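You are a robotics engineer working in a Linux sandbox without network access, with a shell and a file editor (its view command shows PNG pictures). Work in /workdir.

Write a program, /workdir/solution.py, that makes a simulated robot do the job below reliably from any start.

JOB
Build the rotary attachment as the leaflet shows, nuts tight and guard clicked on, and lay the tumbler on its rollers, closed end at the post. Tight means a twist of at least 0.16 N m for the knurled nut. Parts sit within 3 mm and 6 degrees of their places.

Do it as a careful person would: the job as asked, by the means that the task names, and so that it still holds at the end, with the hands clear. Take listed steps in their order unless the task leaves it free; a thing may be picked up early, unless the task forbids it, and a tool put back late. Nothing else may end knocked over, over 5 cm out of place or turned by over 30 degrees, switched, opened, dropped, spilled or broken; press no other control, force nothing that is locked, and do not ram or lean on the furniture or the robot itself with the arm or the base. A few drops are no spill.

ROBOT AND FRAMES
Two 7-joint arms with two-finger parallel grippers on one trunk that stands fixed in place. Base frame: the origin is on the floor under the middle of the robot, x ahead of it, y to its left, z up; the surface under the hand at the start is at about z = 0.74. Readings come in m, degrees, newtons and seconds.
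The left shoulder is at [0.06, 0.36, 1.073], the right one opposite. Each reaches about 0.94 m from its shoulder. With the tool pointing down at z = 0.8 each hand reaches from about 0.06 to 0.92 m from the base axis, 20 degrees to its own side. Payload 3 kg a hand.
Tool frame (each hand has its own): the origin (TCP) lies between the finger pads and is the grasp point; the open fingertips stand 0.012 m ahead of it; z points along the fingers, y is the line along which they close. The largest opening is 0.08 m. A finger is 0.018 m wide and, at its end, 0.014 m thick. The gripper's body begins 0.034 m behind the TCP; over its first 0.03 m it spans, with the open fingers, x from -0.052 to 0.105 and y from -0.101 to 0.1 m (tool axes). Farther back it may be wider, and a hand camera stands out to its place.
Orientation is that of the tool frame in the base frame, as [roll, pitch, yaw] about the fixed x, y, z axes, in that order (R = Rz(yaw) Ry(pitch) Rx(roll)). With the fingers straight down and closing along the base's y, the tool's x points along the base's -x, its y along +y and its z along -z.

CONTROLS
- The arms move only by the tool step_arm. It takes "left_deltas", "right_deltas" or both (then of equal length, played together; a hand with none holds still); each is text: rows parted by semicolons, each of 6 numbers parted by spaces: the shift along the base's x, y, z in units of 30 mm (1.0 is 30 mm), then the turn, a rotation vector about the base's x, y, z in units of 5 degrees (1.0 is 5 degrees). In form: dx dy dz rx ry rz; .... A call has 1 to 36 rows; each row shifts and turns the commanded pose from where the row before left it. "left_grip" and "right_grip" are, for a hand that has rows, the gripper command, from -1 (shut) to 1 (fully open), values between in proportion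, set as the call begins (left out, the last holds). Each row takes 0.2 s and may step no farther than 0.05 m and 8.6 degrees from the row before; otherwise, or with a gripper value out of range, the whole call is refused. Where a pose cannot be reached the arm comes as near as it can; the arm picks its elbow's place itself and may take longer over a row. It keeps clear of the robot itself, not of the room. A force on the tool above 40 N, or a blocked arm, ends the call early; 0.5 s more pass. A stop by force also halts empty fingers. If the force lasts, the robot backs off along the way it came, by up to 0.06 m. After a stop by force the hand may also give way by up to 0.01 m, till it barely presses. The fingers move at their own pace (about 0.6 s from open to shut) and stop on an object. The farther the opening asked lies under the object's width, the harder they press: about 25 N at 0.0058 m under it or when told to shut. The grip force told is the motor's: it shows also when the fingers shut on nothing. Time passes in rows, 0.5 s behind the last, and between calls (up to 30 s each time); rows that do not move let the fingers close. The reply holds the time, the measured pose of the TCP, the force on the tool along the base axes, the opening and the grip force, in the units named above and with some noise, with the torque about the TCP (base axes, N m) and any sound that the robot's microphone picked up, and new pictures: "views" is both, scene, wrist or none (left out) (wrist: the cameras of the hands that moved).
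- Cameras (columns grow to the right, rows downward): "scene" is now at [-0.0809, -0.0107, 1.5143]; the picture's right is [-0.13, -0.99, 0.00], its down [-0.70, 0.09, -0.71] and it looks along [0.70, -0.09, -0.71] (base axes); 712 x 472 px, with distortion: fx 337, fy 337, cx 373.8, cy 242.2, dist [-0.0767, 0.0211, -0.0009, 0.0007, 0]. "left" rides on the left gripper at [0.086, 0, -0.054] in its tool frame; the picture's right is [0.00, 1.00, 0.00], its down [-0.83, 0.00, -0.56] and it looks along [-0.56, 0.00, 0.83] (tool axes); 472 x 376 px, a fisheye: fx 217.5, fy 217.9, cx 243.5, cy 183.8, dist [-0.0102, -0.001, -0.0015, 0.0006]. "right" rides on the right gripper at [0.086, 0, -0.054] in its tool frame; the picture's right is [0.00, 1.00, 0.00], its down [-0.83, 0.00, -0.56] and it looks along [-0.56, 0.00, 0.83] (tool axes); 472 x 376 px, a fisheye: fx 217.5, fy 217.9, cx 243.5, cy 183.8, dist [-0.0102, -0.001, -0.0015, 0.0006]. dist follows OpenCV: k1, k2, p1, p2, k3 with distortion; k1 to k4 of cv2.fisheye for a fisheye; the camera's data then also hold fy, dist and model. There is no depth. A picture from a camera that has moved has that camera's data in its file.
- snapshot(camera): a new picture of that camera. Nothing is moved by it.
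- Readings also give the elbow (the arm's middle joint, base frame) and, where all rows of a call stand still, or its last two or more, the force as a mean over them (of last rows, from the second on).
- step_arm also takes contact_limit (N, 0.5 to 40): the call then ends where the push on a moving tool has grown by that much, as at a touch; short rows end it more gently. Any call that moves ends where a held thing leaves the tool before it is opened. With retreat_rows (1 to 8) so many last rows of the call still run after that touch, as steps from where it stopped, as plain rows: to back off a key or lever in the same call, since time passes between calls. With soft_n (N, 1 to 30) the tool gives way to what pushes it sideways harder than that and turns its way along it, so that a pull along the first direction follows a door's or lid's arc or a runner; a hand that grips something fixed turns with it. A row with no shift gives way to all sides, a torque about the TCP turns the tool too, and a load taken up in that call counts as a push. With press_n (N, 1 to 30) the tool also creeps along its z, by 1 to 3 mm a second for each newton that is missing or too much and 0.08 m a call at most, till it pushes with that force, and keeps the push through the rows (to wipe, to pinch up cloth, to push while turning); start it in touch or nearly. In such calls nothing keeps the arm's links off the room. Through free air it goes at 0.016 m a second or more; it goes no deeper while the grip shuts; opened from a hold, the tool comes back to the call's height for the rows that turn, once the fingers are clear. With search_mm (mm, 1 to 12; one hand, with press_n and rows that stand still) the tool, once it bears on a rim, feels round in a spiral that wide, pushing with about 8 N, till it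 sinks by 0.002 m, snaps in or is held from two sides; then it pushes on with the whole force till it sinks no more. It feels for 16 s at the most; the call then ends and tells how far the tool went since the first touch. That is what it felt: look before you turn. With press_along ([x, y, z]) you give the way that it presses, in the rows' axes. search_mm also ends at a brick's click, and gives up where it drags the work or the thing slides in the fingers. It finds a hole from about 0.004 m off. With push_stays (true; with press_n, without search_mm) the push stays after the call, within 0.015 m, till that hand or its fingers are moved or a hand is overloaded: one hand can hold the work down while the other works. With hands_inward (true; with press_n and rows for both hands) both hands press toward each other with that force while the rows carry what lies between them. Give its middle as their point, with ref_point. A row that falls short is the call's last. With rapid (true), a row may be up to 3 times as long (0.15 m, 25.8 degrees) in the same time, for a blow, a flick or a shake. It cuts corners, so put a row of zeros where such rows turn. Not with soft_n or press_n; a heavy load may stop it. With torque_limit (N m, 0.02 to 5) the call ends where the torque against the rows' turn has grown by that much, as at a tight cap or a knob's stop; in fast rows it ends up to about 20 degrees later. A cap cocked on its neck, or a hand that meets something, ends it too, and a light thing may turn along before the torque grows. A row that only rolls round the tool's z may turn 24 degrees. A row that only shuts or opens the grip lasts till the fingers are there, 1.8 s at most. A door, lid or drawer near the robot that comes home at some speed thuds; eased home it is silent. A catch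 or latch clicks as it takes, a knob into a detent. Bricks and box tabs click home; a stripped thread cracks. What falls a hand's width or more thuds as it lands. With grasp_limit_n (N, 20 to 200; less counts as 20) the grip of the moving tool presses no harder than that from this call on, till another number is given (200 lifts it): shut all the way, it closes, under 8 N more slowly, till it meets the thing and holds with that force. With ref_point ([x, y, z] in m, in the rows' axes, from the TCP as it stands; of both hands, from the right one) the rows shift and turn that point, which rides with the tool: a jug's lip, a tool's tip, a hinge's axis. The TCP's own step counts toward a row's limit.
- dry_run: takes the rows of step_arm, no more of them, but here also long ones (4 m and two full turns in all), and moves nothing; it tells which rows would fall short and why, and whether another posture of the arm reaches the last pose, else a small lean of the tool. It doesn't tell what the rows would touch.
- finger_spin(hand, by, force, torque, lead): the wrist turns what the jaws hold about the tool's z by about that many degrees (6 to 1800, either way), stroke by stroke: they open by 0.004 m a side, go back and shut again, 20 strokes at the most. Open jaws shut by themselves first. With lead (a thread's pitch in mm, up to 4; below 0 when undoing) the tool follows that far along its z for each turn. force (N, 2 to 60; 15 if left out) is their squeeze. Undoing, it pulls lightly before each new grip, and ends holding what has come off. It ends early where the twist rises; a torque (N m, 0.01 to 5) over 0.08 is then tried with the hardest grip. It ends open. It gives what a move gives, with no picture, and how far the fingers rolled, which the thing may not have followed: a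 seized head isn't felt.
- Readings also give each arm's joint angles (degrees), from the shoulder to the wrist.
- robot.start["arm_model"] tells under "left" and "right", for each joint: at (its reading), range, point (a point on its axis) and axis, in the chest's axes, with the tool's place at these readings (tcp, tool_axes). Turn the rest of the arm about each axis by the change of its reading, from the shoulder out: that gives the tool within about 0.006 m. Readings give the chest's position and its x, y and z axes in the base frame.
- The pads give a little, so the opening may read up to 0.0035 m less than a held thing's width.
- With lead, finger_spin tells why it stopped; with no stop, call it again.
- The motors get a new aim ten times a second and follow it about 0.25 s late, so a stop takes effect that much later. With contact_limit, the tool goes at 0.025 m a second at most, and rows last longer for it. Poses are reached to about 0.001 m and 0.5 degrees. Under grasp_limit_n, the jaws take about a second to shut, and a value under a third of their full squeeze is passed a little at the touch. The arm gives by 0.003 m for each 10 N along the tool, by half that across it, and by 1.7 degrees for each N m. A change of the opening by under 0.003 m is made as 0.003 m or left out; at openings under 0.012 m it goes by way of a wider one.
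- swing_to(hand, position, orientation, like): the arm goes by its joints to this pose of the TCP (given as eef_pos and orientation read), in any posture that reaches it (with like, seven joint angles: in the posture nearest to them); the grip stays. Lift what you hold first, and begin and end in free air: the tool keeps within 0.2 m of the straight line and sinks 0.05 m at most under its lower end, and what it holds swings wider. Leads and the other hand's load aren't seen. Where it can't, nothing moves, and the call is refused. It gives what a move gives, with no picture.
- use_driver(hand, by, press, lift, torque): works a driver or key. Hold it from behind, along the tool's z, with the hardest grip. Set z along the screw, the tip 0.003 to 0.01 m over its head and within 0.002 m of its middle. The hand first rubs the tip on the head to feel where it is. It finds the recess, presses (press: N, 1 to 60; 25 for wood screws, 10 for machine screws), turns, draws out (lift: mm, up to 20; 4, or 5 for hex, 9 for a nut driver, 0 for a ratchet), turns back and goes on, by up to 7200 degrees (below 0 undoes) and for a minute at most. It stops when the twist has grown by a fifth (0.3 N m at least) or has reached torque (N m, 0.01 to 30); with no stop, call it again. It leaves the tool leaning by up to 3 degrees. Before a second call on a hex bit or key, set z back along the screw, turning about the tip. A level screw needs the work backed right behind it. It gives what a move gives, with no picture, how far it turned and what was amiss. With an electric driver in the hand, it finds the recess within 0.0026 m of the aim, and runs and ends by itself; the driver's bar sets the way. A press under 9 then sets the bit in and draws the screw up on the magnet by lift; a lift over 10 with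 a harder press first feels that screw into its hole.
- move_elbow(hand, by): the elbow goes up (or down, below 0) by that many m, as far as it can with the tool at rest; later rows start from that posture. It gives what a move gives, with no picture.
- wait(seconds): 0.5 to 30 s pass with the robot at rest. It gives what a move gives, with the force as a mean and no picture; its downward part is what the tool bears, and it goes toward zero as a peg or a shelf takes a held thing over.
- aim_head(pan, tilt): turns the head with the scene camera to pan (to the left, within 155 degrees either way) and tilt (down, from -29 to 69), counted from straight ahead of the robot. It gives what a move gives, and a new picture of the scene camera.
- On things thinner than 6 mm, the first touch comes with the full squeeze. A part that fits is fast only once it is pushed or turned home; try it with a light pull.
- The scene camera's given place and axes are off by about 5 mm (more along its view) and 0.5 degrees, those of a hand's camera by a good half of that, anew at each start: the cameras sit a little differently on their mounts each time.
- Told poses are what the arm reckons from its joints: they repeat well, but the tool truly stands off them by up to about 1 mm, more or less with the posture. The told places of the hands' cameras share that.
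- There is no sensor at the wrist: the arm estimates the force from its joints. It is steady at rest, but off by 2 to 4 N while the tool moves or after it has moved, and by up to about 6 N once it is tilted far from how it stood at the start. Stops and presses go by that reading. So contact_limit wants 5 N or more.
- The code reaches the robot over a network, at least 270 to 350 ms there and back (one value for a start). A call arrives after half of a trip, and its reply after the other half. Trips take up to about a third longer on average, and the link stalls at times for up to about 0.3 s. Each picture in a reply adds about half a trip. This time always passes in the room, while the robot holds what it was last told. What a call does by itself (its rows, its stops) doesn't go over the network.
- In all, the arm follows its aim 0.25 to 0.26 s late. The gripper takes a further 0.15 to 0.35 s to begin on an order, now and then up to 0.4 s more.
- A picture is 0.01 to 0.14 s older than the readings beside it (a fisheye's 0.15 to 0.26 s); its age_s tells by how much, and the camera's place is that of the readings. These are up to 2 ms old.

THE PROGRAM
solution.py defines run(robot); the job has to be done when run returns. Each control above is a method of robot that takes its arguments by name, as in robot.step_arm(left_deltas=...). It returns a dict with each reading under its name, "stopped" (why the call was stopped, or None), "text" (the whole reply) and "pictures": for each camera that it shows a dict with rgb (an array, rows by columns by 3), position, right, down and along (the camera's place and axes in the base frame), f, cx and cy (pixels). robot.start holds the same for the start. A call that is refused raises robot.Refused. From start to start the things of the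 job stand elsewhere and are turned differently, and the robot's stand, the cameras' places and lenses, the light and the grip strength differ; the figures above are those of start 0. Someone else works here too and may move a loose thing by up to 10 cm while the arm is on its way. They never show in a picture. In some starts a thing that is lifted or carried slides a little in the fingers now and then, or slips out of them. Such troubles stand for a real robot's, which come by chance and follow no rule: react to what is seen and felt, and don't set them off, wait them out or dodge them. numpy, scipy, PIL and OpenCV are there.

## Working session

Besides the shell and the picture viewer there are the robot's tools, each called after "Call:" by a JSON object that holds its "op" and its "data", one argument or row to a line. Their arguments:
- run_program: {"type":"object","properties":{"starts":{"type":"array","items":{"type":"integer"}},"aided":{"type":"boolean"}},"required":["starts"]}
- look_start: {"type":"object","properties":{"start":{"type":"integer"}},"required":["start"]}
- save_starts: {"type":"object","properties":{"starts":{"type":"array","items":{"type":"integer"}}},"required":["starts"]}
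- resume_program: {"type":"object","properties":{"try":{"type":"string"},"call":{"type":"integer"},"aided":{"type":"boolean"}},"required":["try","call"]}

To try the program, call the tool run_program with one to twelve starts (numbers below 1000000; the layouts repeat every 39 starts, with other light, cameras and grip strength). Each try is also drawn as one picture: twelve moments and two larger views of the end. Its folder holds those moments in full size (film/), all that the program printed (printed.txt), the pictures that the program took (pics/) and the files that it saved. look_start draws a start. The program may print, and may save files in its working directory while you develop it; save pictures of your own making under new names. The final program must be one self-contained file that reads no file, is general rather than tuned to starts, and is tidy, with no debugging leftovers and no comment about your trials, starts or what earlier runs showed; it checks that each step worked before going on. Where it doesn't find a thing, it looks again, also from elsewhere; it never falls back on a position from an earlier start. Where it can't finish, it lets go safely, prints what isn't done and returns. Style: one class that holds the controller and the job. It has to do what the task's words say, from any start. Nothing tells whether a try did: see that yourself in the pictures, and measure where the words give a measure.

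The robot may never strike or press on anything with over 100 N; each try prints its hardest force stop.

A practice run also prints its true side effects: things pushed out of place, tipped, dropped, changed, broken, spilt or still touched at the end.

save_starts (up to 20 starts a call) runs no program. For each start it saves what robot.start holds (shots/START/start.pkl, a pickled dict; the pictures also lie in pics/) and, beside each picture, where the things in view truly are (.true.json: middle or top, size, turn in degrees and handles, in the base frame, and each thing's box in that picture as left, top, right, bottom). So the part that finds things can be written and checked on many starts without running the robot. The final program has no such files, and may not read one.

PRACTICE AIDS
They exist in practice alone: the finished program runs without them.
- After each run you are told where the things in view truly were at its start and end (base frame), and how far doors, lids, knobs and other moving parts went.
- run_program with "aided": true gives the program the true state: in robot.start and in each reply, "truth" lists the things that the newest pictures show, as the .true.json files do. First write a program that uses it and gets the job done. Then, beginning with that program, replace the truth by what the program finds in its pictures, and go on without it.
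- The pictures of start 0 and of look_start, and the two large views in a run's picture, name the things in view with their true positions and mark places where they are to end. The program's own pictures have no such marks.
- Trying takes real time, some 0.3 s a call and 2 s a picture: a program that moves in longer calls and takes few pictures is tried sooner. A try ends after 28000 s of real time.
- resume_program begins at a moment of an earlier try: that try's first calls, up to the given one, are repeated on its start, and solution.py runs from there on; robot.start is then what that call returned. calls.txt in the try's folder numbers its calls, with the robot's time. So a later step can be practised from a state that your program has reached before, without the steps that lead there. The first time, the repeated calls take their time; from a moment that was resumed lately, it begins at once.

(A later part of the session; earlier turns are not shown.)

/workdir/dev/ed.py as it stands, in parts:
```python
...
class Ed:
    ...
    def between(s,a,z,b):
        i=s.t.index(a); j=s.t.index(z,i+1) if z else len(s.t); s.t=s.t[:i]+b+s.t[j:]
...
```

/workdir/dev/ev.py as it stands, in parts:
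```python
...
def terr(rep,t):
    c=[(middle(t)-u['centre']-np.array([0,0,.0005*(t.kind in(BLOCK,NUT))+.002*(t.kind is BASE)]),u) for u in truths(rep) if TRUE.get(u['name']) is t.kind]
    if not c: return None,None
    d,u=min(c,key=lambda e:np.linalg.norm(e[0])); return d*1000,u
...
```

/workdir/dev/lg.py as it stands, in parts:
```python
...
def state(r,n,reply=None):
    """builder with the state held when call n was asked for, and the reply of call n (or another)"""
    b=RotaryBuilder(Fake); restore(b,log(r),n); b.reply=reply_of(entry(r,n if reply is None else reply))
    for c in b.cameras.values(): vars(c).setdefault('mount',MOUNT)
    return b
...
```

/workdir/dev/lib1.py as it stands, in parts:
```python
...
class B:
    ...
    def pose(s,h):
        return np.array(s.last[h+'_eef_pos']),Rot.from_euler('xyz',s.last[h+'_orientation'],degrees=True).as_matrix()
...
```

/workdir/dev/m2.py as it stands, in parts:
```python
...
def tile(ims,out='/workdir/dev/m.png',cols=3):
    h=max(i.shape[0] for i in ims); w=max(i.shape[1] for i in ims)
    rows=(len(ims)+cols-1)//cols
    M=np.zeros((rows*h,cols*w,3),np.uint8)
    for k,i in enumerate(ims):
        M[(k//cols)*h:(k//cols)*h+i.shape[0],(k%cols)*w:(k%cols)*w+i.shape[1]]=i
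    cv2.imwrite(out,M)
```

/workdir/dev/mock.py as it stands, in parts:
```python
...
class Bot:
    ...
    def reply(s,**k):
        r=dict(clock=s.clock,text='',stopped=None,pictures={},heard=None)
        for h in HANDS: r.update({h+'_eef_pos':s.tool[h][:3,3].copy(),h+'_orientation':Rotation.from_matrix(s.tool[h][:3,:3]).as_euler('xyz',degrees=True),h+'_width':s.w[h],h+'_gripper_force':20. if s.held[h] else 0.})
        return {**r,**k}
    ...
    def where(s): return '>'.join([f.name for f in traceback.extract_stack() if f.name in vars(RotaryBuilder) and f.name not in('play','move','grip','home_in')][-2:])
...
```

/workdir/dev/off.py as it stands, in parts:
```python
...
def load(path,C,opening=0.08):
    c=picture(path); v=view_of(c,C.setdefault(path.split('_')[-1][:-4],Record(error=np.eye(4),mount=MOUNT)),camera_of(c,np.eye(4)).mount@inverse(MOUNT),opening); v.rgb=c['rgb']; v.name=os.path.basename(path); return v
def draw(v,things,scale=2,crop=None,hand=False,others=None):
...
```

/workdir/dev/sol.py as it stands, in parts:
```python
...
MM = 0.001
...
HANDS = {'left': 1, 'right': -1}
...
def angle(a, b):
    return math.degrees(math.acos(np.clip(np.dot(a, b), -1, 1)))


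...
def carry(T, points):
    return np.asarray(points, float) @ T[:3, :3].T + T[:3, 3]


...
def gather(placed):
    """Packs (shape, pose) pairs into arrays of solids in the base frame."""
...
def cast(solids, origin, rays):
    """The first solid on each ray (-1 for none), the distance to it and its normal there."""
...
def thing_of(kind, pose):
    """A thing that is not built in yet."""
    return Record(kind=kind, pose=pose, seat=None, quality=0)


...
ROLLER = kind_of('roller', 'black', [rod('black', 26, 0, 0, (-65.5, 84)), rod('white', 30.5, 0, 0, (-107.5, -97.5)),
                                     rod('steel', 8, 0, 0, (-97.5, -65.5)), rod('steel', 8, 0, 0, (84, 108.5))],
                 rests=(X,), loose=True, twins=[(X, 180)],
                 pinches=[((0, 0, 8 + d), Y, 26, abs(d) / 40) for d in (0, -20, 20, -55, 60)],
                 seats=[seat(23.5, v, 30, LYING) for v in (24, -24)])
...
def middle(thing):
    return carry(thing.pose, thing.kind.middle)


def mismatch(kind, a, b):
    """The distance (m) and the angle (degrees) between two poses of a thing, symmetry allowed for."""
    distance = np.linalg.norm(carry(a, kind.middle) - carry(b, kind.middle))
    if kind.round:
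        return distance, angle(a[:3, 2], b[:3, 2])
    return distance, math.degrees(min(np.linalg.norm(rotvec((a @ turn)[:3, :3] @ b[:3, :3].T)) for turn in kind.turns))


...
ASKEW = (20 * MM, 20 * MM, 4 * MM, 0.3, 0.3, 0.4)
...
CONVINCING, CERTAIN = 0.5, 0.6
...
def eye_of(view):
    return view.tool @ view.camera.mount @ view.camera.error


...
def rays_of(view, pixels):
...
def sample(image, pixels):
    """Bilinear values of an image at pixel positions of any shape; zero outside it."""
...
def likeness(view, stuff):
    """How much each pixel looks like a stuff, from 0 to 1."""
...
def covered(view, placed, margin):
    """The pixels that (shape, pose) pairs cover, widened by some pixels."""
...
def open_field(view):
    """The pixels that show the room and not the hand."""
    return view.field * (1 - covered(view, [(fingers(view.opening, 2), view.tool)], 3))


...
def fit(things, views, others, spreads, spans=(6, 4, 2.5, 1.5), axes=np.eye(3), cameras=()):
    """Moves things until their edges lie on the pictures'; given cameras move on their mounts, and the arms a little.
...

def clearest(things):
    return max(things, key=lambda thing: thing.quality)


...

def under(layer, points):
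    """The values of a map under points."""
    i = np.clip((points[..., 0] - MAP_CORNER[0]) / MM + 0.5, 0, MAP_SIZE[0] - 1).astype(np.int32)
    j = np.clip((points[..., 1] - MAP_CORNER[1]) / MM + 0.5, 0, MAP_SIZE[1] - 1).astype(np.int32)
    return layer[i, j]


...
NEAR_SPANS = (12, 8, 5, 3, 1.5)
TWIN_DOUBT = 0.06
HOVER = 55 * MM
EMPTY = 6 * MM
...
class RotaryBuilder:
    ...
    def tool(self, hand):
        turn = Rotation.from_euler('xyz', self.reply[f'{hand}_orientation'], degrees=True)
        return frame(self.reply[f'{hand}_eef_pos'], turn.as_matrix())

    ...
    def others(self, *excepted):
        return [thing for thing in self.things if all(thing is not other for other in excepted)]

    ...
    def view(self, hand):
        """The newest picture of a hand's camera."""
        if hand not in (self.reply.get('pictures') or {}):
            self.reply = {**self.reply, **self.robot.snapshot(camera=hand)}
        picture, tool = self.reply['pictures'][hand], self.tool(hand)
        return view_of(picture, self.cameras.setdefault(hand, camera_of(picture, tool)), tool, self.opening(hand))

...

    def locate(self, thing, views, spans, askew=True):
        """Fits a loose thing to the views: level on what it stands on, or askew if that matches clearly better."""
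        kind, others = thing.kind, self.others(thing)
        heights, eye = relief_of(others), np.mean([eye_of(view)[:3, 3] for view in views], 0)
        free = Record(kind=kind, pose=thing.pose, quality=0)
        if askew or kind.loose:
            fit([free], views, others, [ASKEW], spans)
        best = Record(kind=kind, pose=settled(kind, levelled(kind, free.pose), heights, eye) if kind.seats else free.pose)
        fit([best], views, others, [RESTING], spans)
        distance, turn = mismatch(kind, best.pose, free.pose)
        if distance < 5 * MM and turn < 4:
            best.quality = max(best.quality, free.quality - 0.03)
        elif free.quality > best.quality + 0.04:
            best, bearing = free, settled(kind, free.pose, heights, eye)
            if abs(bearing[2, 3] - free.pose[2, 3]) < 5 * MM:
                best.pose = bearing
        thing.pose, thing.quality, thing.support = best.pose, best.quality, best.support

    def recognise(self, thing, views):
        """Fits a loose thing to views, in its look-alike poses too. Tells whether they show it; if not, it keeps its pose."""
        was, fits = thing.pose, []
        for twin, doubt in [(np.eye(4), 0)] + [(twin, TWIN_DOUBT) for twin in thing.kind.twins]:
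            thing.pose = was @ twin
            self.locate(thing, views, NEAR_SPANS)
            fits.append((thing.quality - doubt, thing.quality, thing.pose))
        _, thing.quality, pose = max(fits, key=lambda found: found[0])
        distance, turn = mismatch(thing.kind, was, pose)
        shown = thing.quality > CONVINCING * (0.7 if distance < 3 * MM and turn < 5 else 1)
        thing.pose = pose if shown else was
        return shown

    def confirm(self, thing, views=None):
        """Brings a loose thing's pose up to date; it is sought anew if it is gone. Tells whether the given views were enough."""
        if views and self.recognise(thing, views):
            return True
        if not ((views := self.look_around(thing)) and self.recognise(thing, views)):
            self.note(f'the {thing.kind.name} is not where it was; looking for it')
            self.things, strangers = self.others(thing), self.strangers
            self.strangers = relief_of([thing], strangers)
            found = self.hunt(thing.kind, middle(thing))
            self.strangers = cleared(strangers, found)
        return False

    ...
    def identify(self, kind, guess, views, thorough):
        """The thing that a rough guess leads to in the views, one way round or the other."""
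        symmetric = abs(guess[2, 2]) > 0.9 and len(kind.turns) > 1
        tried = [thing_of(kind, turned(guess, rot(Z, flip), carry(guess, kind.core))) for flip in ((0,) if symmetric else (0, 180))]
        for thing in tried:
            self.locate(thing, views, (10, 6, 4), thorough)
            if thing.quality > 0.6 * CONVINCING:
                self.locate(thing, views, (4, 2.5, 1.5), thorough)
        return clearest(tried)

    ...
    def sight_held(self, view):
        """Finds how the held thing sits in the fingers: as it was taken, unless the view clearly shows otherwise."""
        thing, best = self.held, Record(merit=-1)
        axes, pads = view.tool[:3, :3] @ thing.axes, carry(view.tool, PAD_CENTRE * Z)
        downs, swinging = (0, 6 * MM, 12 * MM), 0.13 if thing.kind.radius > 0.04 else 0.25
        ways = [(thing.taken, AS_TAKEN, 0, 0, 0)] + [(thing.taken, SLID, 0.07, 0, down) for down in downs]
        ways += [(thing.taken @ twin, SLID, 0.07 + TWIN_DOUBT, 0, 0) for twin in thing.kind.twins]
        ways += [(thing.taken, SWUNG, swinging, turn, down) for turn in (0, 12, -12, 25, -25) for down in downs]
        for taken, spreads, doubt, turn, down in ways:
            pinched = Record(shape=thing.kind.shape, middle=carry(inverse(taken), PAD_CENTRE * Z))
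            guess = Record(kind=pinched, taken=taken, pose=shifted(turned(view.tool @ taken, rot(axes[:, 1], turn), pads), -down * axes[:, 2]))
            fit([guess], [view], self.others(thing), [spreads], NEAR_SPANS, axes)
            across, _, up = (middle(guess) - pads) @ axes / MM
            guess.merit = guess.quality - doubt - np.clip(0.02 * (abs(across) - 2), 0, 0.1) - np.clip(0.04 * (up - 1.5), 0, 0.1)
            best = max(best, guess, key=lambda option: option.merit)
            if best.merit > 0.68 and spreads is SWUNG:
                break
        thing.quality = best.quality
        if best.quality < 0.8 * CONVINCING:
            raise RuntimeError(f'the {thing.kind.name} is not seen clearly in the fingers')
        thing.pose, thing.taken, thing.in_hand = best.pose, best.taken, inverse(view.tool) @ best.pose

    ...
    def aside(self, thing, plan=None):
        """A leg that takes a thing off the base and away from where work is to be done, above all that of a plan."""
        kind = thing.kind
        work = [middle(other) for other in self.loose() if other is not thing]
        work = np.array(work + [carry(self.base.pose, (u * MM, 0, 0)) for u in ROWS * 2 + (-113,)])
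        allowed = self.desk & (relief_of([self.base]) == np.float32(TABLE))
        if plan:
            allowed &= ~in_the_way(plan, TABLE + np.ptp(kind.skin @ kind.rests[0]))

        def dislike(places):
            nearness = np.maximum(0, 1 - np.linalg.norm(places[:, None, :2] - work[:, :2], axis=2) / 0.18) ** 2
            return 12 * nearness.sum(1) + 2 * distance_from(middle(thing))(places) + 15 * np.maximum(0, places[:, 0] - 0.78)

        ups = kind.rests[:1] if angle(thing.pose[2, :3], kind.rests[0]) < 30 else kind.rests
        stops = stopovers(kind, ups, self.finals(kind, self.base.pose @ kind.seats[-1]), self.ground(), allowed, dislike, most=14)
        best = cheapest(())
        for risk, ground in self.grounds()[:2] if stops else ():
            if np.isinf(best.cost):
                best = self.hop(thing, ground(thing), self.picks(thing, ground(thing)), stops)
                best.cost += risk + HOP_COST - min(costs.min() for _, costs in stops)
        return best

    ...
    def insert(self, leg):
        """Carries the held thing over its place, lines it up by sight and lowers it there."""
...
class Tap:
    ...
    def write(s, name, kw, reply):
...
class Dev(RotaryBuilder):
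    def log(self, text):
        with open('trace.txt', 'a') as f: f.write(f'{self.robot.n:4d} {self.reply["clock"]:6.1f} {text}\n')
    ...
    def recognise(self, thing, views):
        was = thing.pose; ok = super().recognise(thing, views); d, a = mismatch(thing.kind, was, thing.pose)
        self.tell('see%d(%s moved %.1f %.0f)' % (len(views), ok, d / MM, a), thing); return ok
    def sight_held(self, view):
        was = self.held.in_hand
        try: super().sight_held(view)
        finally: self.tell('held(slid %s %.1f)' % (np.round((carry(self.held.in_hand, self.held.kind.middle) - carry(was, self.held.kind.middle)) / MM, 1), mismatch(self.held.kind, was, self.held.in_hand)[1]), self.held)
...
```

```bash
cd /workdir/dev; export OMP_NUM_THREADS=1; cat > ev2.py <<'EOF'
# replays hover/held views with the present code; prints only oddities
from ev import *
for r in sys.argv[1:]:
    L=log(r); n=[0,0]; t0=time.time(); Q={}
    for e in L[:-1]:
        for h in (e['reply'].get('pictures') or {}):
            if h not in HANDS or not e['n']: continue
            if e['stack'].endswith('take>travel'):
                b=state(r,e['n']); v=b.view(h); t=min([t for t in b.things if t.kind.seats and t.seat is None],key=lambda t:np.linalg.norm(middle(t)-carry(v.tool,(0,0,.06)))); was=t.pose
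                ok=b.recognise(t,[v]); d,u=terr(b.reply,t); m=mismatch(t.kind,was,t.pose); n[0]+=1; Q.setdefault('p'+t.kind.name.split()[-1][:3],[]).append(t.quality)
                if not ok or m[1]>20 or (d is not None and np.linalg.norm(d)>2.5): print(' ',e['n'],'pick',t.kind.name,ok,'q%.2f'%t.quality,'moved %.0f %.0f'%(m[0]*1000,m[1]),d,u and u['tilt'])
            if e['stack'].endswith('insert>travel'):
                b=state(r,e['n']); v=b.view(h); t=b.held
                if t is None or v.opening<EMPTY: continue
                t.pose=was=v.tool@t.in_hand; n[1]+=1
                try: b.sight_held(v)
                except RuntimeError as x: print(' ',e['n'],x,'q%.2f'%t.quality); continue
                d,u=terr(b.reply,t); m=mismatch(t.kind,was,t.pose); Q.setdefault('h'+t.kind.name.split()[-1][:3],[]).append(t.quality)
                if m[1]>2 or (d is not None and np.linalg.norm(d)>2.5): print(' ',e['n'],'held',t.kind.name,'q%.2f'%t.quality,'moved %.0f %.0f'%(m[0]*1000,m[1]),d,u and u['tilt'])
    print(r,n,'%.0fs'%(time.time()-t0),' '.join('%s%.2f'%(k,min(q)) for k,q in Q.items()),flush=True)
EOF
(python3 ev2.py 019_start42 019_start45 019_start46 019_start47 019_start53 019_start54 018_start1 > o1.txt 2>&1 &) ; python3 ev2.py 019_start61 019_start66 019_start67 019_start73 019_start76 019_start77 018_start16 > o2.txt 2>&1; sleep 10; cat o1.txt o2.txt
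```

```text
  108 pick roller True q0.89 moved 1 0 [ 2.59 -1.33  1.19] 91
  117 pick gear guard False q0.26 moved 0 0 [ 2.48 22.1   0.  ] 0
  122 pick roller True q0.79 moved 8 1 [22.69  0.08 -3.32] 91
  126 held roller q0.49 moved 2 0 [-0.49 20.36 -2.72] 90
  127 held roller q0.48 moved 0 0 [-0.55 20.98 -2.36] 90
  143 held roller q0.65 moved 0 0 [0.16 2.77 0.35] 90
019_start42 [19, 13] 13s pblo0.61 hblo0.76 ptum0.69 pmot0.76 hmot0.80 prol0.71 pgua0.26 hrol0.48 pbar0.78 hbar0.74 pnut0.82 hnut0.75
  47 pick bearing block True q0.72 moved 3 0 [-2.37 -1.7   0.09] 0
  64 held bearing block q0.72 moved 0 0 [-2.58 -0.95 -1.53] 0
  115 pick motor True q0.69 moved 1 0 [-2.45 -0.6   0.05] 0
019_start45 [15, 4] 7s pblo0.59 hblo0.72 ptum0.61 pmot0.69
  43 held bearing block q0.60 moved 0 0 [-1.56  2.04  0.2 ] 0
  84 pick roller True q0.69 moved 6 2 [4.07 2.68 2.25] 90
  108 held roller q0.76 moved 10 13 [-0.7   0.34 -0.26] 78
  124 pick keeper bar True q0.85 moved 1 0 [-1.54  2.32  0.14] 0
019_start46 [14, 14] 15s pblo0.64 hblo0.60 ptum0.61 pmot0.68 hmot0.58 prol0.69 hrol0.69 pbar0.84 hbar0.60 pnut0.75 hnut0.71
  86 pick bearing block True q0.72 moved 1 90 [ 0.35  0.14 -0.68] 90
  102 pick bearing block True q0.71 moved 0 90 [ 0.42  0.01 -0.68] 90
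  150 pick bearing block True q0.71 moved 1 89 [-0.07 -0.43 -0.68] 90
  166 pick bearing block True q0.68 moved 0 90 [ 0.47  0.06 -0.68] 90
019_start47 [20, 3] 8s pblo0.61 hblo0.76 ptum0.71 pmot0.70
019_start53 [12, 13] 11s pblo0.74 hblo0.77 ptum0.66 pmot0.65 hmot0.61 prol0.73 hrol0.79 pbar0.90 hbar0.71 pnut0.82 hnut0.78
  91 pick roller True q0.80 moved 18 179 [16.54  0.12 -0.13] 90
  95 held roller q0.83 moved 17 180 [ -2.14 -16.23   2.07] 90
  96 held roller q0.82 moved 18 180 [ -2.76 -16.6    1.62] 90
  102 pick roller True q0.76 moved 5 1 [1.3  0.14 3.82] 90
  106 held roller q0.72 moved 0 0 [-0.82 -1.76  3.52] 90
  107 held roller q0.71 moved 0 0 [-1.41 -1.34  3.46] 90
  158 held keeper bar q0.72 moved 3 0 [-1.42 -0.22  2.4 ] 0
019_start54 [18, 13] 13s pblo0.62 hblo0.70 ptum0.69 pmot0.69 hmot0.65 prol0.76 hrol0.71 pbar0.89 hbar0.72 pgua0.84 pnut0.84 hnut0.79
019_start61 [12, 13] 10s pblo0.79 hblo0.79 ptum0.70 pmot0.77 hmot0.79 prol0.78 hrol0.63 pbar0.86 hbar0.80 pnut0.78 hnut0.71
019_start66 [21, 3] 7s pblo0.76 hblo0.75 ptum0.70
  97 held roller q0.72 moved 17 180 [  0.84 -15.15  -1.21] 90
  98 held roller q0.65 moved 0 0 [ 0.15  2.78 -0.04] 90
019_start67 [13, 13] 11s pblo0.69 hblo0.68 ptum0.73 pmot0.78 hmot0.70 prol0.73 hrol0.64 pbar0.89 hbar0.78 pnut0.80 hnut0.64
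019_start73 [23, 3] 8s pblo0.74 hblo0.73 ptum0.65
  10 pick bearing block True q0.79 moved 3 1 [-2.54 -2.49  0.09] 0
  19 pick bearing block True q0.80 moved 3 1 [-2.46 -0.94  0.09] 0
  31 pick tumbler True q0.72 moved 2 0 [-2.07  1.47  0.04] 0
  93 held bearing block q0.73 moved 2 0 [-2.32 -0.5   1.01] 0
  103 pick bearing block True q0.77 moved 1 2 [-0.26 -2.72  0.09] 0
  126 pick bearing block True q0.66 moved 4 9 [-1.31 -0.72 -3.5 ] 81
  153 pick bearing block True q0.86 moved 3 90 [ 0.19 -0.75 -0.5 ] 90
  161 pick bearing block True q0.85 moved 0 90 [-1.06  0.42 -0.51] 90
  169 pick bearing block True q0.84 moved 1 93 [-0.24 -1.3  -0.51] 90
  170 pick bearing block True q0.85 moved 0 90 [-0.19 -1.21 -0.51] 90
019_start76 [19, 3] 8s pblo0.66 hblo0.70 ptum0.71 pgua0.89
  78 held roller q0.68 moved 1 0 [ 0.14  2.65 -0.03] 90
  79 held roller q0.67 moved 0 0 [-0.25  2.68  0.04] 90
  90 held roller q0.72 moved 3 2 [-0.18 -1.55  2.9 ] 90
019_start77 [11, 13] 10s pblo0.75 hblo0.79 pmot0.73 hmot0.80 prol0.76 hrol0.67 pbar0.90 hbar0.69 pnut0.84 hnut0.76
  57 pick bearing block True q0.81 moved 3 2 [-1.98  2.19  0.08] 0
  77 held bearing block q0.81 moved 3 5 [ 0.5   0.42 -1.36] 2
  115 pick motor True q0.67 moved 6 1 [-4.21 -2.14  0.33] 0
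  157 held roller q0.67 moved 2 0 [-1.22  2.77  0.09] 90
  372 held stop post q0.63 moved 1 0 [-3.05 -0.67 -0.52] 1
  386 pick tumbler True q0.73 moved 6 0 [1.02 6.23 0.04] 0
018_start16 [22, 16] 15s pblo0.78 hblo0.70 ptum0.69 pmot0.67 hmot0.64 pgua0.87 prol0.78 hrol0.62 pbar0.89 hbar0.80 pnut0.75 hnut0.61 hgua0.82 ppos0.80 hpos0.63 htum0.71
```

```bash
cd /workdir/dev; export OMP_NUM_THREADS=1; cat > v24.py <<'EOF'
from ev import *
ims=[]
for r,n in (('019_start54',91),('019_start54',95),('019_start67',97),('019_start42',122),('019_start42',126),('019_start53',None)):
    if n is None: continue
    b=state(r,n); h=b.working; v=b.view(h); v.rgb=b.reply['pictures'][h]['rgb']
    t=b.held or min([t for t in b.things if t.kind is ROLLER],key=lambda t:np.linalg.norm(middle(t)-carry(v.tool,(0,0,.06))))
    if b.held: t.pose=v.tool@t.in_hand
    was=t.pose
    for tw in (np.eye(4),ROLLER.twins[0]):
        t.pose=was@tw; fit([t],[v],b.others(t),[ASKEW],NEAR_SPANS); v.name='%s %d q%.2f n%d'%(r[-2:],n,t.quality,t.support); ims.append(draw(v,[t],1.1,others=b.things))
tile(ims,cols=4)
EOF
python3 v24.py
```

```text
(no output)
```

View /workdir/dev/m.png

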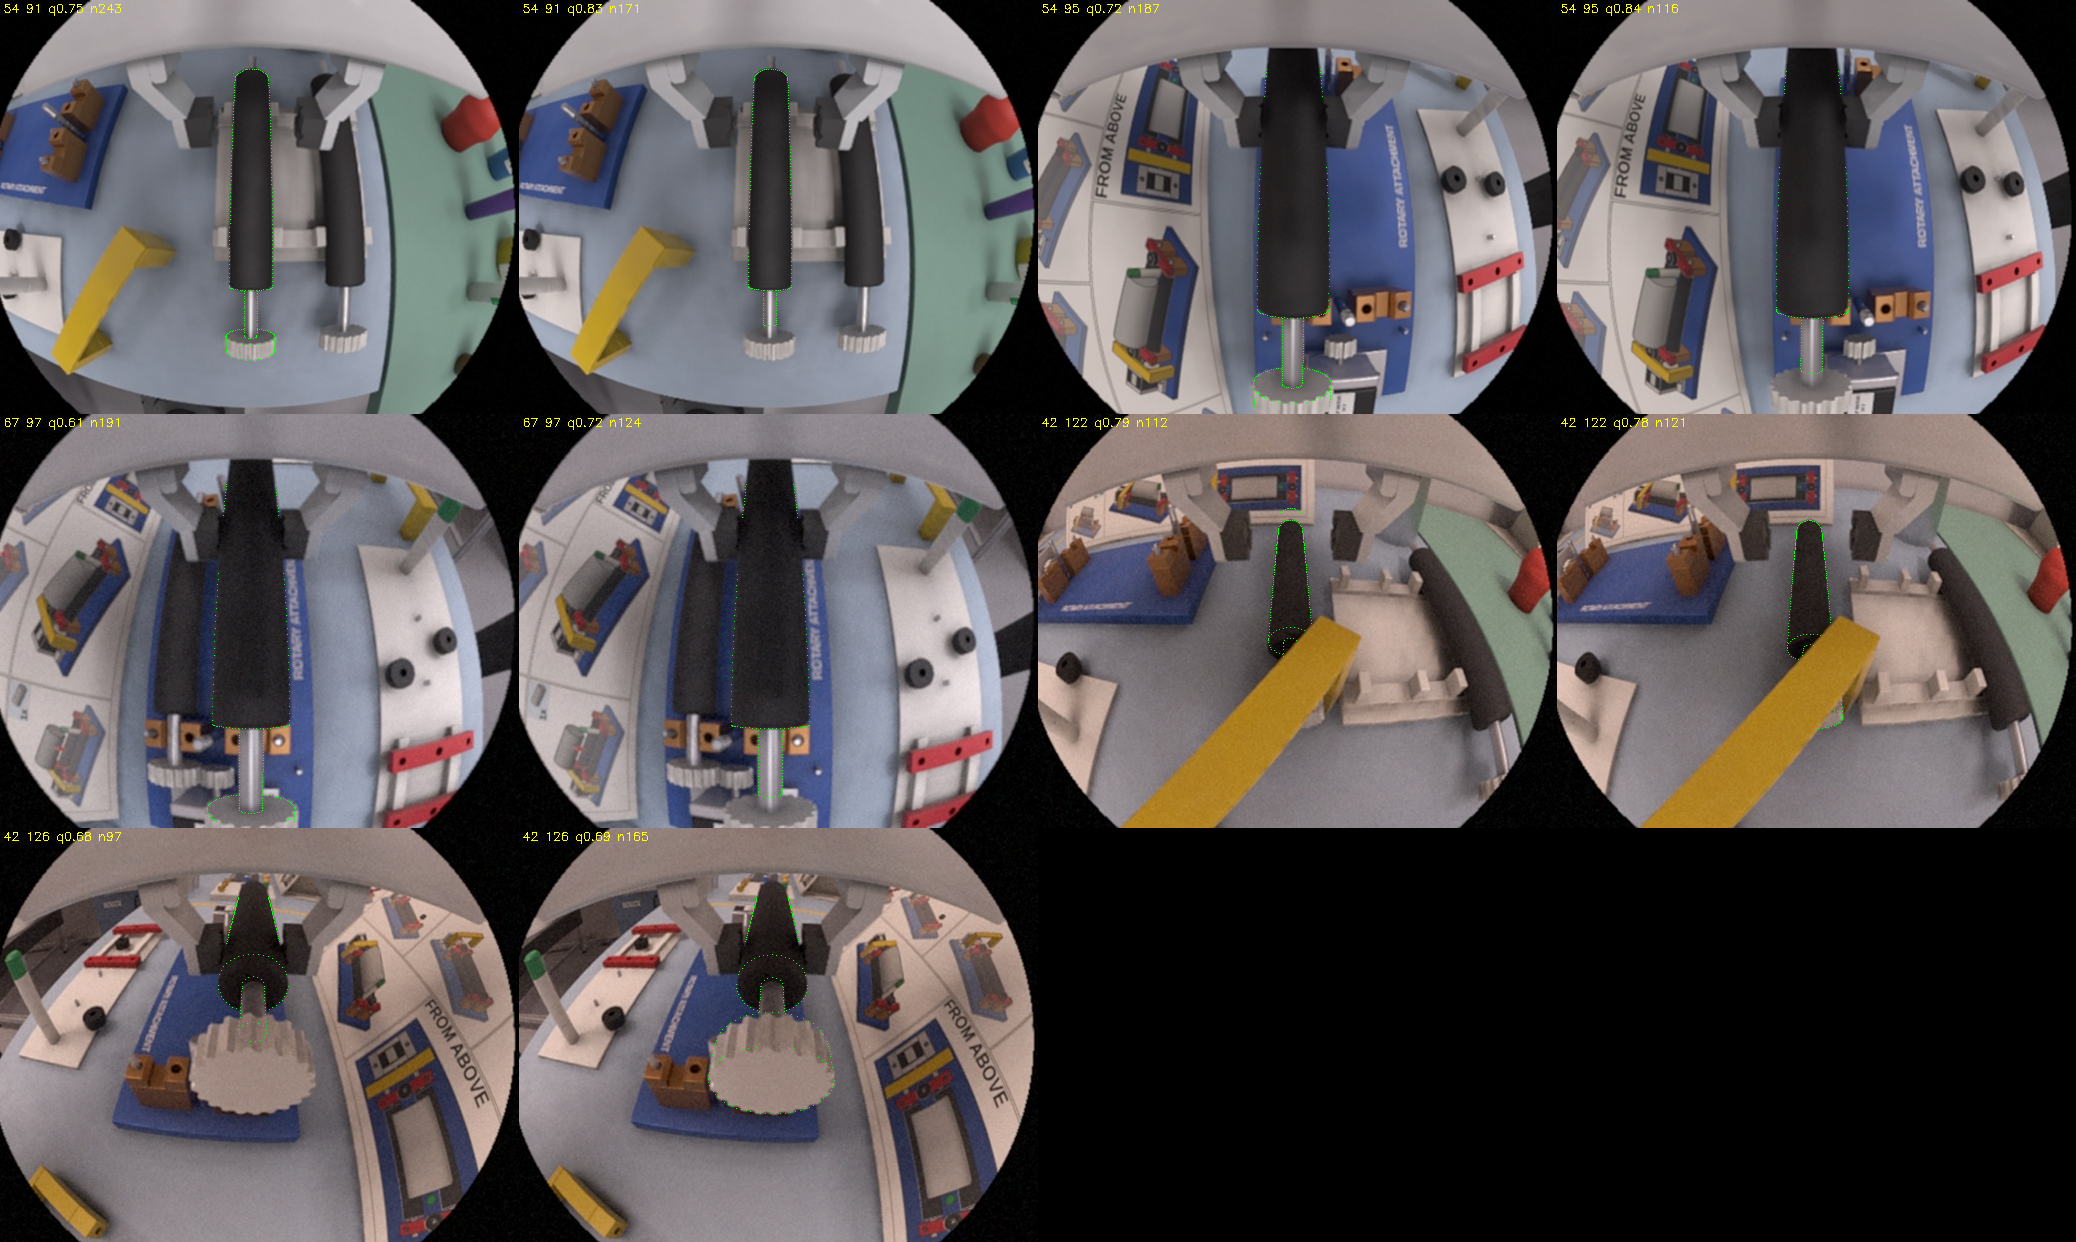

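```bash
cd /workdir && cat > /tmp/e1.py <<'EOF'
import sys; sys.path.insert(0,'/workdir/dev')
from ed import Ed
with Ed('parts/c_vision.py') as R:
    R("def clearest(things):",'''def preference(views, thing, rival, others):
    """From -1 to 1: how much better than its rival's a thing's colours suit the views, where the two would look different."""
    placed, total, count = [(t.kind.shape, t.pose) for t in (thing, rival, *others)], 0, 20
    for view in views:
        pixels = 2.0 * np.argwhere((covered(view, placed[:2], 0) * open_field(view))[::2, ::2])[:, ::-1]
        stuffs = []
        for solids in (gather([own] + placed[2:]) for own in placed[:2]):
            index = cast(solids, eye_of(view)[:3, 3], rays_of(view, pixels))[0]
            stuffs.append(np.where(index >= 0, solids.stuff[index], 'table'))
        differ = stuffs[0] != stuffs[1]
        count += differ.sum()
        total += sum(side * sample(likeness(view, stuff), pixels[differ & (shown == stuff)]).sum()
                     for side, shown in zip(SIDES, stuffs) for stuff in set(shown[differ]))
    return total / count


def clearest(things):''')
with Ed('parts/e_job.py') as R:
    R.between("        was, fits = thing.pose, []","    def confirm",'''        others, fits = self.others(thing), [thing_of(thing.kind, thing.pose @ twin) for twin in (np.eye(4), *thing.kind.twins)]
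        for guess in fits:
            locate(guess, views, others, NEAR_SPANS)
            guess.merit = guess.quality + (0 if guess is fits[0] else twin_bonus(views, guess, fits[0], others))
        best = max(fits, key=lambda guess: guess.merit)
        distance, turn = mismatch(thing.kind, thing.pose, best.pose)
        shown = best.quality > CONVINCING * (0.7 if distance < 3 * MM and turn < 5 else 1)
        thing.pose, thing.quality = best.pose if shown else thing.pose, best.quality
        return shown

''')
    i=R.t.index("    def locate(self"); j=R.t.index("    def recognise"); text=R.t[i:j]; R.t=R.t[:i]+R.t[j:]
    R("self.locate(thing, views, (10, 6, 4), thorough)","locate(thing, views, self.things, (10, 6, 4), thorough)")
    R("self.locate(thing, views, (4, 2.5, 1.5), thorough)","locate(thing, views, self.things, (4, 2.5, 1.5), thorough)")
    R("TWIN_DOUBT = 0.06\n","")
    R("SLID, 0.07 + TWIN_DOUBT, 0, 0)","SLID, 0.07, 0, 0)")
    R("""            best = max(best, guess, key=lambda option: option.merit)
""","""            guess.merit += 0 if taken is thing.taken else twin_bonus([view], guess, best, self.others(thing))
            best = max(best, guess, key=lambda option: option.merit)
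""")
text='\n'.join(l[4:] for l in text.split('\n')).replace("(self, thing, views, spans","(thing, views, others, spans").replace("kind, others = thing.kind, self.others(thing)","kind = thing.kind")
with Ed('parts/d_plan.py') as R:
    R("def under(layer",text+"\ndef under(layer")
with Ed('parts/c_vision.py') as R:
    R("def preference(views, thing, rival, others):","def twin_bonus(views, thing, rival, others):")
    R('''"""From -1 to 1: how much better than its rival's a thing's colours suit the views, where the two would look different."""''',
      '''"""What a look-alike pose gains in quality against the expected one, by the colours where the two would differ."""''')
    R("    return total / count\n","    return 0.4 * total / count - 0.07\n")
EOF
python3 /tmp/e1.py && ./build.sh; cd dev; export OMP_NUM_THREADS=1; cat > /tmp/hook.py <<'EOF'
import sol
_tb=sol.twin_bonus; TB=[]
def tb(views,t,r,o):
    x=_tb(views,t,r,o); TB.append((t.quality,r.quality,x)); return x
sol.twin_bonus=tb
EOF
sed -i 's/^from ev import \*$/from ev import *\nexec(open("\/tmp\/hook.py").read())/' ev2.py
python3 - <<'EOF'
s=open('/workdir/dev/ev2.py').read()
s=s.replace("    print(r,n,","            if TB and (w:=max(TB,key=lambda e:e[0]-e[1]+e[2]))[0]-w[1]+w[2]>-.05: print('     twin',e['n'],t and t.kind.name,np.round(w,2))\n            TB.clear()\n    print(r,n,").replace("np.linalg.norm(d)>2.5","np.linalg.norm(d)>4.5")
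open('/workdir/dev/ev2.py','w').write(s)
EOF
(python3 ev2.py 019_start42 019_start45 019_start46 019_start47 019_start53 019_start54 018_start15 018_start8 > o1.txt 2>&1 &) ; python3 ev2.py 019_start61 019_start66 019_start67 019_start73 019_start76 019_start77 018_start16 018_start7 > o2.txt 2>&1; sleep 10; cat o1.txt o2.txt
```

```text
     twin 10 bearing block [ 0.86  0.83 -0.08]
     twin 14 bearing block [ 0.83  0.81 -0.05]
     twin 19 bearing block [ 0.84  0.81 -0.08]
     twin 23 bearing block [ 0.81  0.78 -0.08]
     twin 48 bearing block [ 0.79  0.75 -0.07]
     twin 52 bearing block [ 0.78  0.77 -0.06]
  61 pick bearing block True q0.79 moved 2 180 [ 0.01 -1.09  0.1 ] 0
     twin 61 bearing block [ 0.79  0.73 -0.05]
     twin 74 bearing block [ 0.81  0.76 -0.07]
  117 pick gear guard False q0.26 moved 0 0 [ 2.48 22.1   0.  ] 0
  122 pick roller True q0.79 moved 8 1 [22.69  0.08 -3.32] 91
     twin 122 roller [0.75 0.79 0.04]
  126 held roller q0.67 moved 25 180 [-0.41 -2.11  1.99] 90
     twin 126 roller [0.67 0.49 0.2 ]
  127 held roller q0.67 moved 23 180 [-0.45 -1.67  2.77] 90
     twin 127 roller [0.67 0.48 0.2 ]
  142 held roller q0.78 moved 16 180 [  0.27 -15.22   0.61] 90
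     twin 142 roller [ 0.78  0.65 -0.01]
  143 held roller q0.74 moved 17 180 [  0.71 -14.75   0.48] 90
     twin 143 roller [ 0.74  0.65 -0.01]
019_start42 [19, 13] 14s pblo0.61 hblo0.76 ptum0.69 pmot0.76 hmot0.80 prol0.71 pgua0.26 hrol0.67 pbar0.78 hbar0.74 pnut0.82 hnut0.75
     twin 10 bearing block [ 0.73  0.71 -0.06]
     twin 14 bearing block [ 0.8   0.75 -0.08]
     twin 19 bearing block [ 0.72  0.69 -0.06]
     twin 23 bearing block [ 0.8   0.77 -0.07]
     twin 28 bearing block [ 0.74  0.7  -0.06]
     twin 32 bearing block [ 0.78  0.75 -0.06]
     twin 64 bearing block [ 0.79  0.72 -0.08]
019_start45 [15, 4] 8s pblo0.59 hblo0.72 ptum0.61 pmot0.69
     twin 10 bearing block [ 0.76  0.73 -0.07]
     twin 14 bearing block [ 0.79  0.75 -0.08]
  23 held bearing block q0.83 moved 2 180 [-1.48  0.94 -1.21] 0
     twin 23 bearing block [0.83 0.72 0.03]
     twin 39 bearing block [ 0.82  0.79 -0.07]
  43 held bearing block q0.71 moved 2 180 [-0.19  2.06 -0.45] 0
     twin 43 bearing block [ 0.71  0.6  -0.01]
     twin 66 bearing block [ 0.73  0.65 -0.11]
     twin 67 bearing block [ 0.71  0.63 -0.11]
     twin 78 motor [0.63 0.58 0.  ]
  84 pick roller True q0.69 moved 6 2 [4.07 2.68 2.25] 90
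  108 held roller q0.76 moved 10 13 [-0.7   0.34 -0.26] 78
019_start46 [14, 14] 17s pblo0.64 hblo0.63 ptum0.61 pmot0.68 hmot0.58 prol0.69 hrol0.69 pbar0.84 hbar0.60 pnut0.75 hnut0.71
     twin 15 bearing block [ 0.8   0.76 -0.07]
     twin 34 bearing block [ 0.85  0.77 -0.07]
     twin 86 bearing block [ 0.72  0.62 -0.12]
     twin 102 bearing block [ 0.71  0.63 -0.12]
     twin 150 bearing block [ 0.71  0.61 -0.14]
019_start47 [20, 3] 10s pblo0.61 hblo0.76 ptum0.71 pmot0.70
     twin 14 bearing block [ 0.8   0.77 -0.07]
     twin 19 bearing block [ 0.79  0.75 -0.08]
     twin 38 bearing block [ 0.81  0.76 -0.08]
     twin 59 bearing block [ 0.83  0.79 -0.07]
019_start53 [12, 13] 12s pblo0.74 hblo0.77 ptum0.66 pmot0.65 hmot0.61 prol0.73 hrol0.79 pbar0.90 hbar0.71 pnut0.82 hnut0.78
     twin 10 bearing block [ 0.82  0.79 -0.06]
     twin 14 bearing block [ 0.88  0.81 -0.07]
     twin 39 bearing block [ 0.83  0.8  -0.07]
     twin 52 bearing block [ 0.84  0.8  -0.07]
     twin 74 bearing block [ 0.89  0.81 -0.07]
     twin 95 roller [ 0.83  0.65 -0.17]
  96 held roller q0.82 moved 18 180 [ -2.76 -16.6    1.62] 90
     twin 96 roller [ 0.82  0.62 -0.07]
019_start54 [18, 13] 15s pblo0.62 hblo0.70 ptum0.69 pmot0.69 hmot0.65 prol0.72 hrol0.65 pbar0.89 hbar0.72 pgua0.84 pnut0.84 hnut0.79
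     twin 14 bearing block [ 0.86  0.76 -0.09]
     twin 24 bearing block [ 0.76  0.67 -0.06]
     twin 45 bearing block [ 0.81  0.78 -0.07]
     twin 54 bearing block [ 0.72  0.67 -0.06]
     twin 58 bearing block [ 0.86  0.82 -0.04]
018_start15 [5, 3] 4s pblo0.67 hblo0.67 ptum0.72
     twin 14 bearing block [ 0.81  0.78 -0.06]
     twin 23 bearing block [ 0.84  0.81 -0.07]
     twin 38 bearing block [ 0.71  0.66 -0.07]
018_start8 [4, 3] 3s pblo0.66 hblo0.75 ptum0.70
     twin 10 bearing block [ 0.85  0.82 -0.08]
     twin 14 bearing block [ 0.85  0.82 -0.06]
     twin 19 bearing block [ 0.86  0.82 -0.06]
     twin 23 bearing block [ 0.84  0.82 -0.07]
     twin 37 bearing block [ 0.83  0.79 -0.06]
     twin 41 bearing block [ 0.85  0.79 -0.04]
     twin 51 bearing block [ 0.87  0.79 -0.04]
     twin 84 roller [ 0.66  0.63 -0.07]
     twin 85 roller [ 0.72  0.67 -0.05]
019_start61 [12, 13] 11s pblo0.79 hblo0.79 ptum0.70 pmot0.77 hmot0.79 prol0.78 hrol0.63 pbar0.86 hbar0.80 pnut0.78 hnut0.71
     twin 10 bearing block [ 0.78  0.76 -0.07]
     twin 14 bearing block [ 0.86  0.75 -0.09]
     twin 23 bearing block [ 0.86  0.79 -0.1 ]
     twin 37 bearing block [ 0.83  0.8  -0.07]
     twin 42 bearing block [ 0.86  0.79 -0.07]
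019_start66 [21, 3] 9s pblo0.76 hblo0.75 ptum0.70
     twin 14 bearing block [ 0.85  0.81 -0.07]
     twin 19 bearing block [ 0.83  0.79 -0.07]
     twin 23 bearing block [ 0.85  0.83 -0.06]
     twin 37 bearing block [ 0.74  0.69 -0.07]
  55 pick bearing block True q0.76 moved 1 180 [-0.83 -0.71  0.1 ] 0
     twin 55 bearing block [ 0.76  0.74 -0.  ]
     twin 63 bearing block [ 0.84  0.82 -0.07]
     twin 67 bearing block [ 0.72  0.68 -0.07]
  97 held roller q0.72 moved 17 180 [  0.84 -15.15  -1.21] 90
     twin 97 roller [ 0.72  0.59 -0.03]
     twin 98 roller [ 0.74  0.65 -0.04]
019_start67 [13, 13] 12s pblo0.69 hblo0.68 ptum0.73 pmot0.78 hmot0.70 prol0.73 hrol0.64 pbar0.89 hbar0.78 pnut0.80 hnut0.64
     twin 15 bearing block [ 0.88  0.79 -0.05]
     twin 24 bearing block [ 0.82  0.77 -0.07]
     twin 51 bearing block [ 0.78  0.74 -0.07]
     twin 55 bearing block [ 0.75  0.73 -0.03]
019_start73 [23, 3] 10s pblo0.74 hblo0.73 ptum0.65
     twin 10 bearing block [ 0.82  0.79 -0.07]
     twin 14 bearing block [ 0.79  0.7  -0.07]
     twin 19 bearing block [ 0.83  0.8  -0.06]
     twin 23 bearing block [ 0.81  0.7  -0.12]
     twin 89 bearing block [ 0.87  0.85 -0.06]
     twin 93 bearing block [ 0.77  0.73 -0.07]
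  153 pick bearing block True q0.86 moved 3 90 [ 0.19 -0.75 -0.5 ] 90
     twin 153 bearing block [0.86 0.6  0.11]
  161 pick bearing block True q0.85 moved 0 90 [-1.06  0.42 -0.51] 90
     twin 161 bearing block [0.85 0.62 0.14]
  169 pick bearing block True q0.84 moved 1 93 [-0.24 -1.3  -0.51] 90
     twin 169 bearing block [0.84 0.62 0.15]
  170 pick bearing block True q0.85 moved 0 90 [-0.19 -1.21 -0.51] 90
     twin 170 bearing block [0.85 0.62 0.13]
019_start76 [19, 3] 10s pblo0.66 hblo0.70 ptum0.71 pgua0.89
     twin 14 bearing block [ 0.84  0.81 -0.08]
     twin 19 bearing block [ 0.8   0.75 -0.07]
     twin 23 bearing block [ 0.83  0.8  -0.01]
     twin 41 bearing block [ 0.83  0.79 -0.08]
  78 held roller q0.80 moved 17 180 [  0.85 -14.87   0.57] 90
     twin 78 roller [ 0.8   0.68 -0.03]
     twin 79 roller [ 0.75  0.67 -0.07]
  89 held roller q0.71 moved 18 180 [  1.33 -18.47   2.81] 89
     twin 89 roller [0.71 0.55 0.09]
019_start77 [11, 13] 10s pblo0.75 hblo0.79 pmot0.73 hmot0.80 prol0.76 hrol0.67 pbar0.90 hbar0.69 pnut0.84 hnut0.76
     twin 10 bearing block [ 0.85  0.81 -0.07]
     twin 14 bearing block [ 0.83  0.77 -0.09]
     twin 19 bearing block [ 0.83  0.79 -0.07]
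     twin 23 bearing block [ 0.87  0.85 -0.07]
  77 held bearing block q0.81 moved 3 5 [ 0.5   0.42 -1.36] 2
  115 pick motor True q0.67 moved 6 1 [-4.21 -2.14  0.33] 0
  157 held roller q0.79 moved 16 180 [  0.52 -14.67   0.43] 90
     twin 157 roller [0.79 0.67 0.  ]
  386 pick tumbler True q0.73 moved 6 0 [1.02 6.23 0.04] 0
018_start16 [22, 16] 16s pblo0.78 hblo0.70 ptum0.69 pmot0.67 hmot0.64 pgua0.87 prol0.78 hrol0.62 pbar0.89 hbar0.80 pnut0.75 hnut0.61 hgua0.82 ppos0.80 hpos0.63 htum0.71
     twin 10 bearing block [ 0.8   0.76 -0.06]
     twin 14 bearing block [ 0.84  0.79 -0.08]
     twin 23 bearing block [ 0.84  0.8  -0.05]
     twin 47 bearing block [ 0.83  0.8  -0.07]
     twin 51 bearing block [ 0.76  0.72 -0.07]
     twin 62 bearing block [ 0.71  0.68 -0.06]
     twin 63 bearing block [ 0.71  0.69 -0.07]
     twin 68 bearing block [ 0.76  0.71 -0.07]
     twin 78 motor [ 0.68  0.67 -0.02]
     twin 102 roller [ 0.78  0.68 -0.06]
  321 held gear guard q0.76 moved 5 8 [ 2.34  0.8  -0.63] 11
018_start7 [16, 12] 13s pblo0.68 hblo0.71 ptum0.68 pmot0.73 hmot0.67 prol0.69 hrol0.68 pbar0.89 hbar0.69 pnut0.70 hnut0.61 pgua0.85 hgua0.76
```

```bash
cd /workdir/dev; export OMP_NUM_THREADS=1; cat > ev3.py <<'EOF'
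# features of twins against the logged (mostly right) pose
from ev import *
import sol,pickle
_tb=sol.twin_bonus; TB=[]
def tb(views,t,r,o):
    x=_tb(views,t,r,o); TB.append((t.quality,t.support,r.quality,r.support,(x+.07)/.4)); return x
sol.twin_bonus=tb; out=[]
for r in sys.argv[2:]:
    L=log(r)
    for e in L[:-1]:
        for h in (e['reply'].get('pictures') or {}):
            if h not in HANDS or not e['n']: continue
            TB.clear()
            if e['stack'].endswith('take>travel'):
                b=state(r,e['n']); v=b.view(h); t=min([t for t in b.things if t.kind.seats and t.seat is None],key=lambda t:np.linalg.norm(middle(t)-carry(v.tool,(0,0,.06)))); tilt=angle(t.pose[:3,2],Z)
                b.recognise(t,[v]); out+=[(r,e['n'],'pick',t.kind.name,tilt,i,*x) for i,x in enumerate(TB)]
            if e['stack'].endswith('insert>travel'):
                b=state(r,e['n']); v=b.view(h); t=b.held
                if t is None or v.opening<EMPTY: continue
                try: b.sight_held(v)
                except RuntimeError as x: pass
                out+=[(r,e['n'],'held',t.kind.name,0,i,*x) for i,x in enumerate(TB)]
pickle.dump(out,open('/tmp/tw%s.pkl'%sys.argv[1],'wb'))
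EOF
(python3 ev3.py 0 019_start42 019_start45 019_start46 019_start47 019_start53 019_start54 018_start15 018_start8 018_start1 > o1.txt 2>&1 &) ; python3 ev3.py 1 019_start61 019_start66 019_start67 019_start73 019_start76 019_start77 018_start16 018_start7 > o2.txt 2>&1; sleep 25; cat o1.txt o2.txt; cat > /tmp/p.py <<'EOF'
import pickle,numpy as np
D=pickle.load(open('/tmp/tw0.pkl','rb'))+pickle.load(open('/tmp/tw1.pkl','rb'))
for b in (.2,.3,.4):
  print('b',b)
  for k in sorted({d[3] for d in D}):
    E=sorted([((d[7]*(d[6]-b)-d[9]*(d[8]-b))/max(d[7],d[9]),d) for d in D if d[3]==k],key=lambda e:-e[0])
    print(' ',k,len(E),' '.join('%s:%d%s%d %.2f/%.2f/%.2f'%(d[0][9:],d[1],d[2][0],d[5],e,d[6]-d[8],d[10]) for e,d in E[:(12 if 'block' in k else 5 if 'roll' in k else 2)]))
EOF
python3 /tmp/p.py
```

```text
b 0.2
  bearing block 513 61:41h1 0.11/0.06/0.08 76:153p0 0.10/0.26/0.45 76:170p0 0.08/0.23/0.49 45:64h1 0.08/0.07/-0.03 76:161p0 0.08/0.23/0.52 16:61h0 0.07/-0.12/-0.35 76:169p0 0.07/0.21/0.54 16:77h0 0.07/-0.13/-0.42 76:153p2 0.06/0.21/0.37 76:14h0 0.06/0.02/-0.43 15:24h0 0.05/-0.01/-0.39 76:23h0 0.05/0.01/-0.38
  keeper bar 46 42:158p0 -0.11/-0.26/0.26 54:153p0 -0.16/-0.19/-0.20
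  knurled nut 28 16:198h0 -0.01/-0.21/-0.63 61:121h0 -0.03/-0.22/-0.63
  motor 39 54:85h0 0.03/-0.04/-0.12 54:84h0 0.01/-0.06/-0.11
  roller 58 42:127h0 0.29/0.19/0.68 42:126h0 0.29/0.18/0.67 77:89h0 0.14/0.16/0.40 54:107h0 0.03/0.03/-0.08 61:85h0 0.03/0.05/0.05
  tumbler 70 1:336h0 0.06/0.07/0.19 16:391h0 0.04/0.04/-0.19
b 0.3
  bearing block 513 76:153p0 0.13/0.26/0.45 76:170p0 0.11/0.23/0.49 76:161p0 0.10/0.23/0.52 61:41h1 0.10/0.06/0.08 76:169p0 0.09/0.21/0.54 76:153p2 0.09/0.21/0.37 45:64h1 0.08/0.07/-0.03 76:170p2 0.06/0.18/0.45 46:43h1 0.06/0.10/0.16 76:14h0 0.05/0.02/-0.43 15:24h1 0.05/0.09/0.02 76:23h0 0.05/0.01/-0.38
  keeper bar 46 42:158p0 -0.13/-0.26/0.26 54:153p0 -0.16/-0.19/-0.20
  knurled nut 28 16:261h0 -0.04/-0.05/-0.00 16:198h0 -0.06/-0.21/-0.63
  motor 39 54:85h0 0.02/-0.04/-0.12 46:78h0 0.00/0.04/0.19
  roller 58 42:127h0 0.25/0.19/0.68 42:126h0 0.25/0.18/0.67 77:89h0 0.14/0.16/0.40 61:85h0 0.03/0.05/0.05 54:107h0 0.03/0.03/-0.08
  tumbler 70 1:336h0 0.06/0.07/0.19 16:391h0 0.04/0.04/-0.19
b 0.4
  bearing block 513 76:153p0 0.15/0.26/0.45 76:170p0 0.13/0.23/0.49 76:161p0 0.12/0.23/0.52 76:169p0 0.11/0.21/0.54 76:153p2 0.11/0.21/0.37 61:41h1 0.09/0.06/0.08 76:170p2 0.09/0.18/0.45 45:64h1 0.08/0.07/-0.03 46:43h1 0.07/0.10/0.16 76:161p2 0.07/0.16/0.45 15:24h1 0.06/0.09/0.02 76:23h1 0.06/0.11/-0.11
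  keeper bar 46 42:158p0 -0.16/-0.26/0.26 54:153p0 -0.17/-0.19/-0.20
  knurled nut 28 16:261h0 -0.04/-0.05/-0.00 67:130h0 -0.09/-0.12/-0.06
  motor 39 46:78h0 0.01/0.04/0.19 54:85h0 -0.00/-0.04/-0.12
  roller 58 42:127h0 0.22/0.19/0.68 42:126h0 0.21/0.18/0.67 77:89h0 0.15/0.16/0.40 54:96h0 0.05/0.21/-0.01 61:85h0 0.04/0.05/0.05
  tumbler 70 1:336h0 0.06/0.07/0.19 16:391h0 0.04/0.04/-0.19
```

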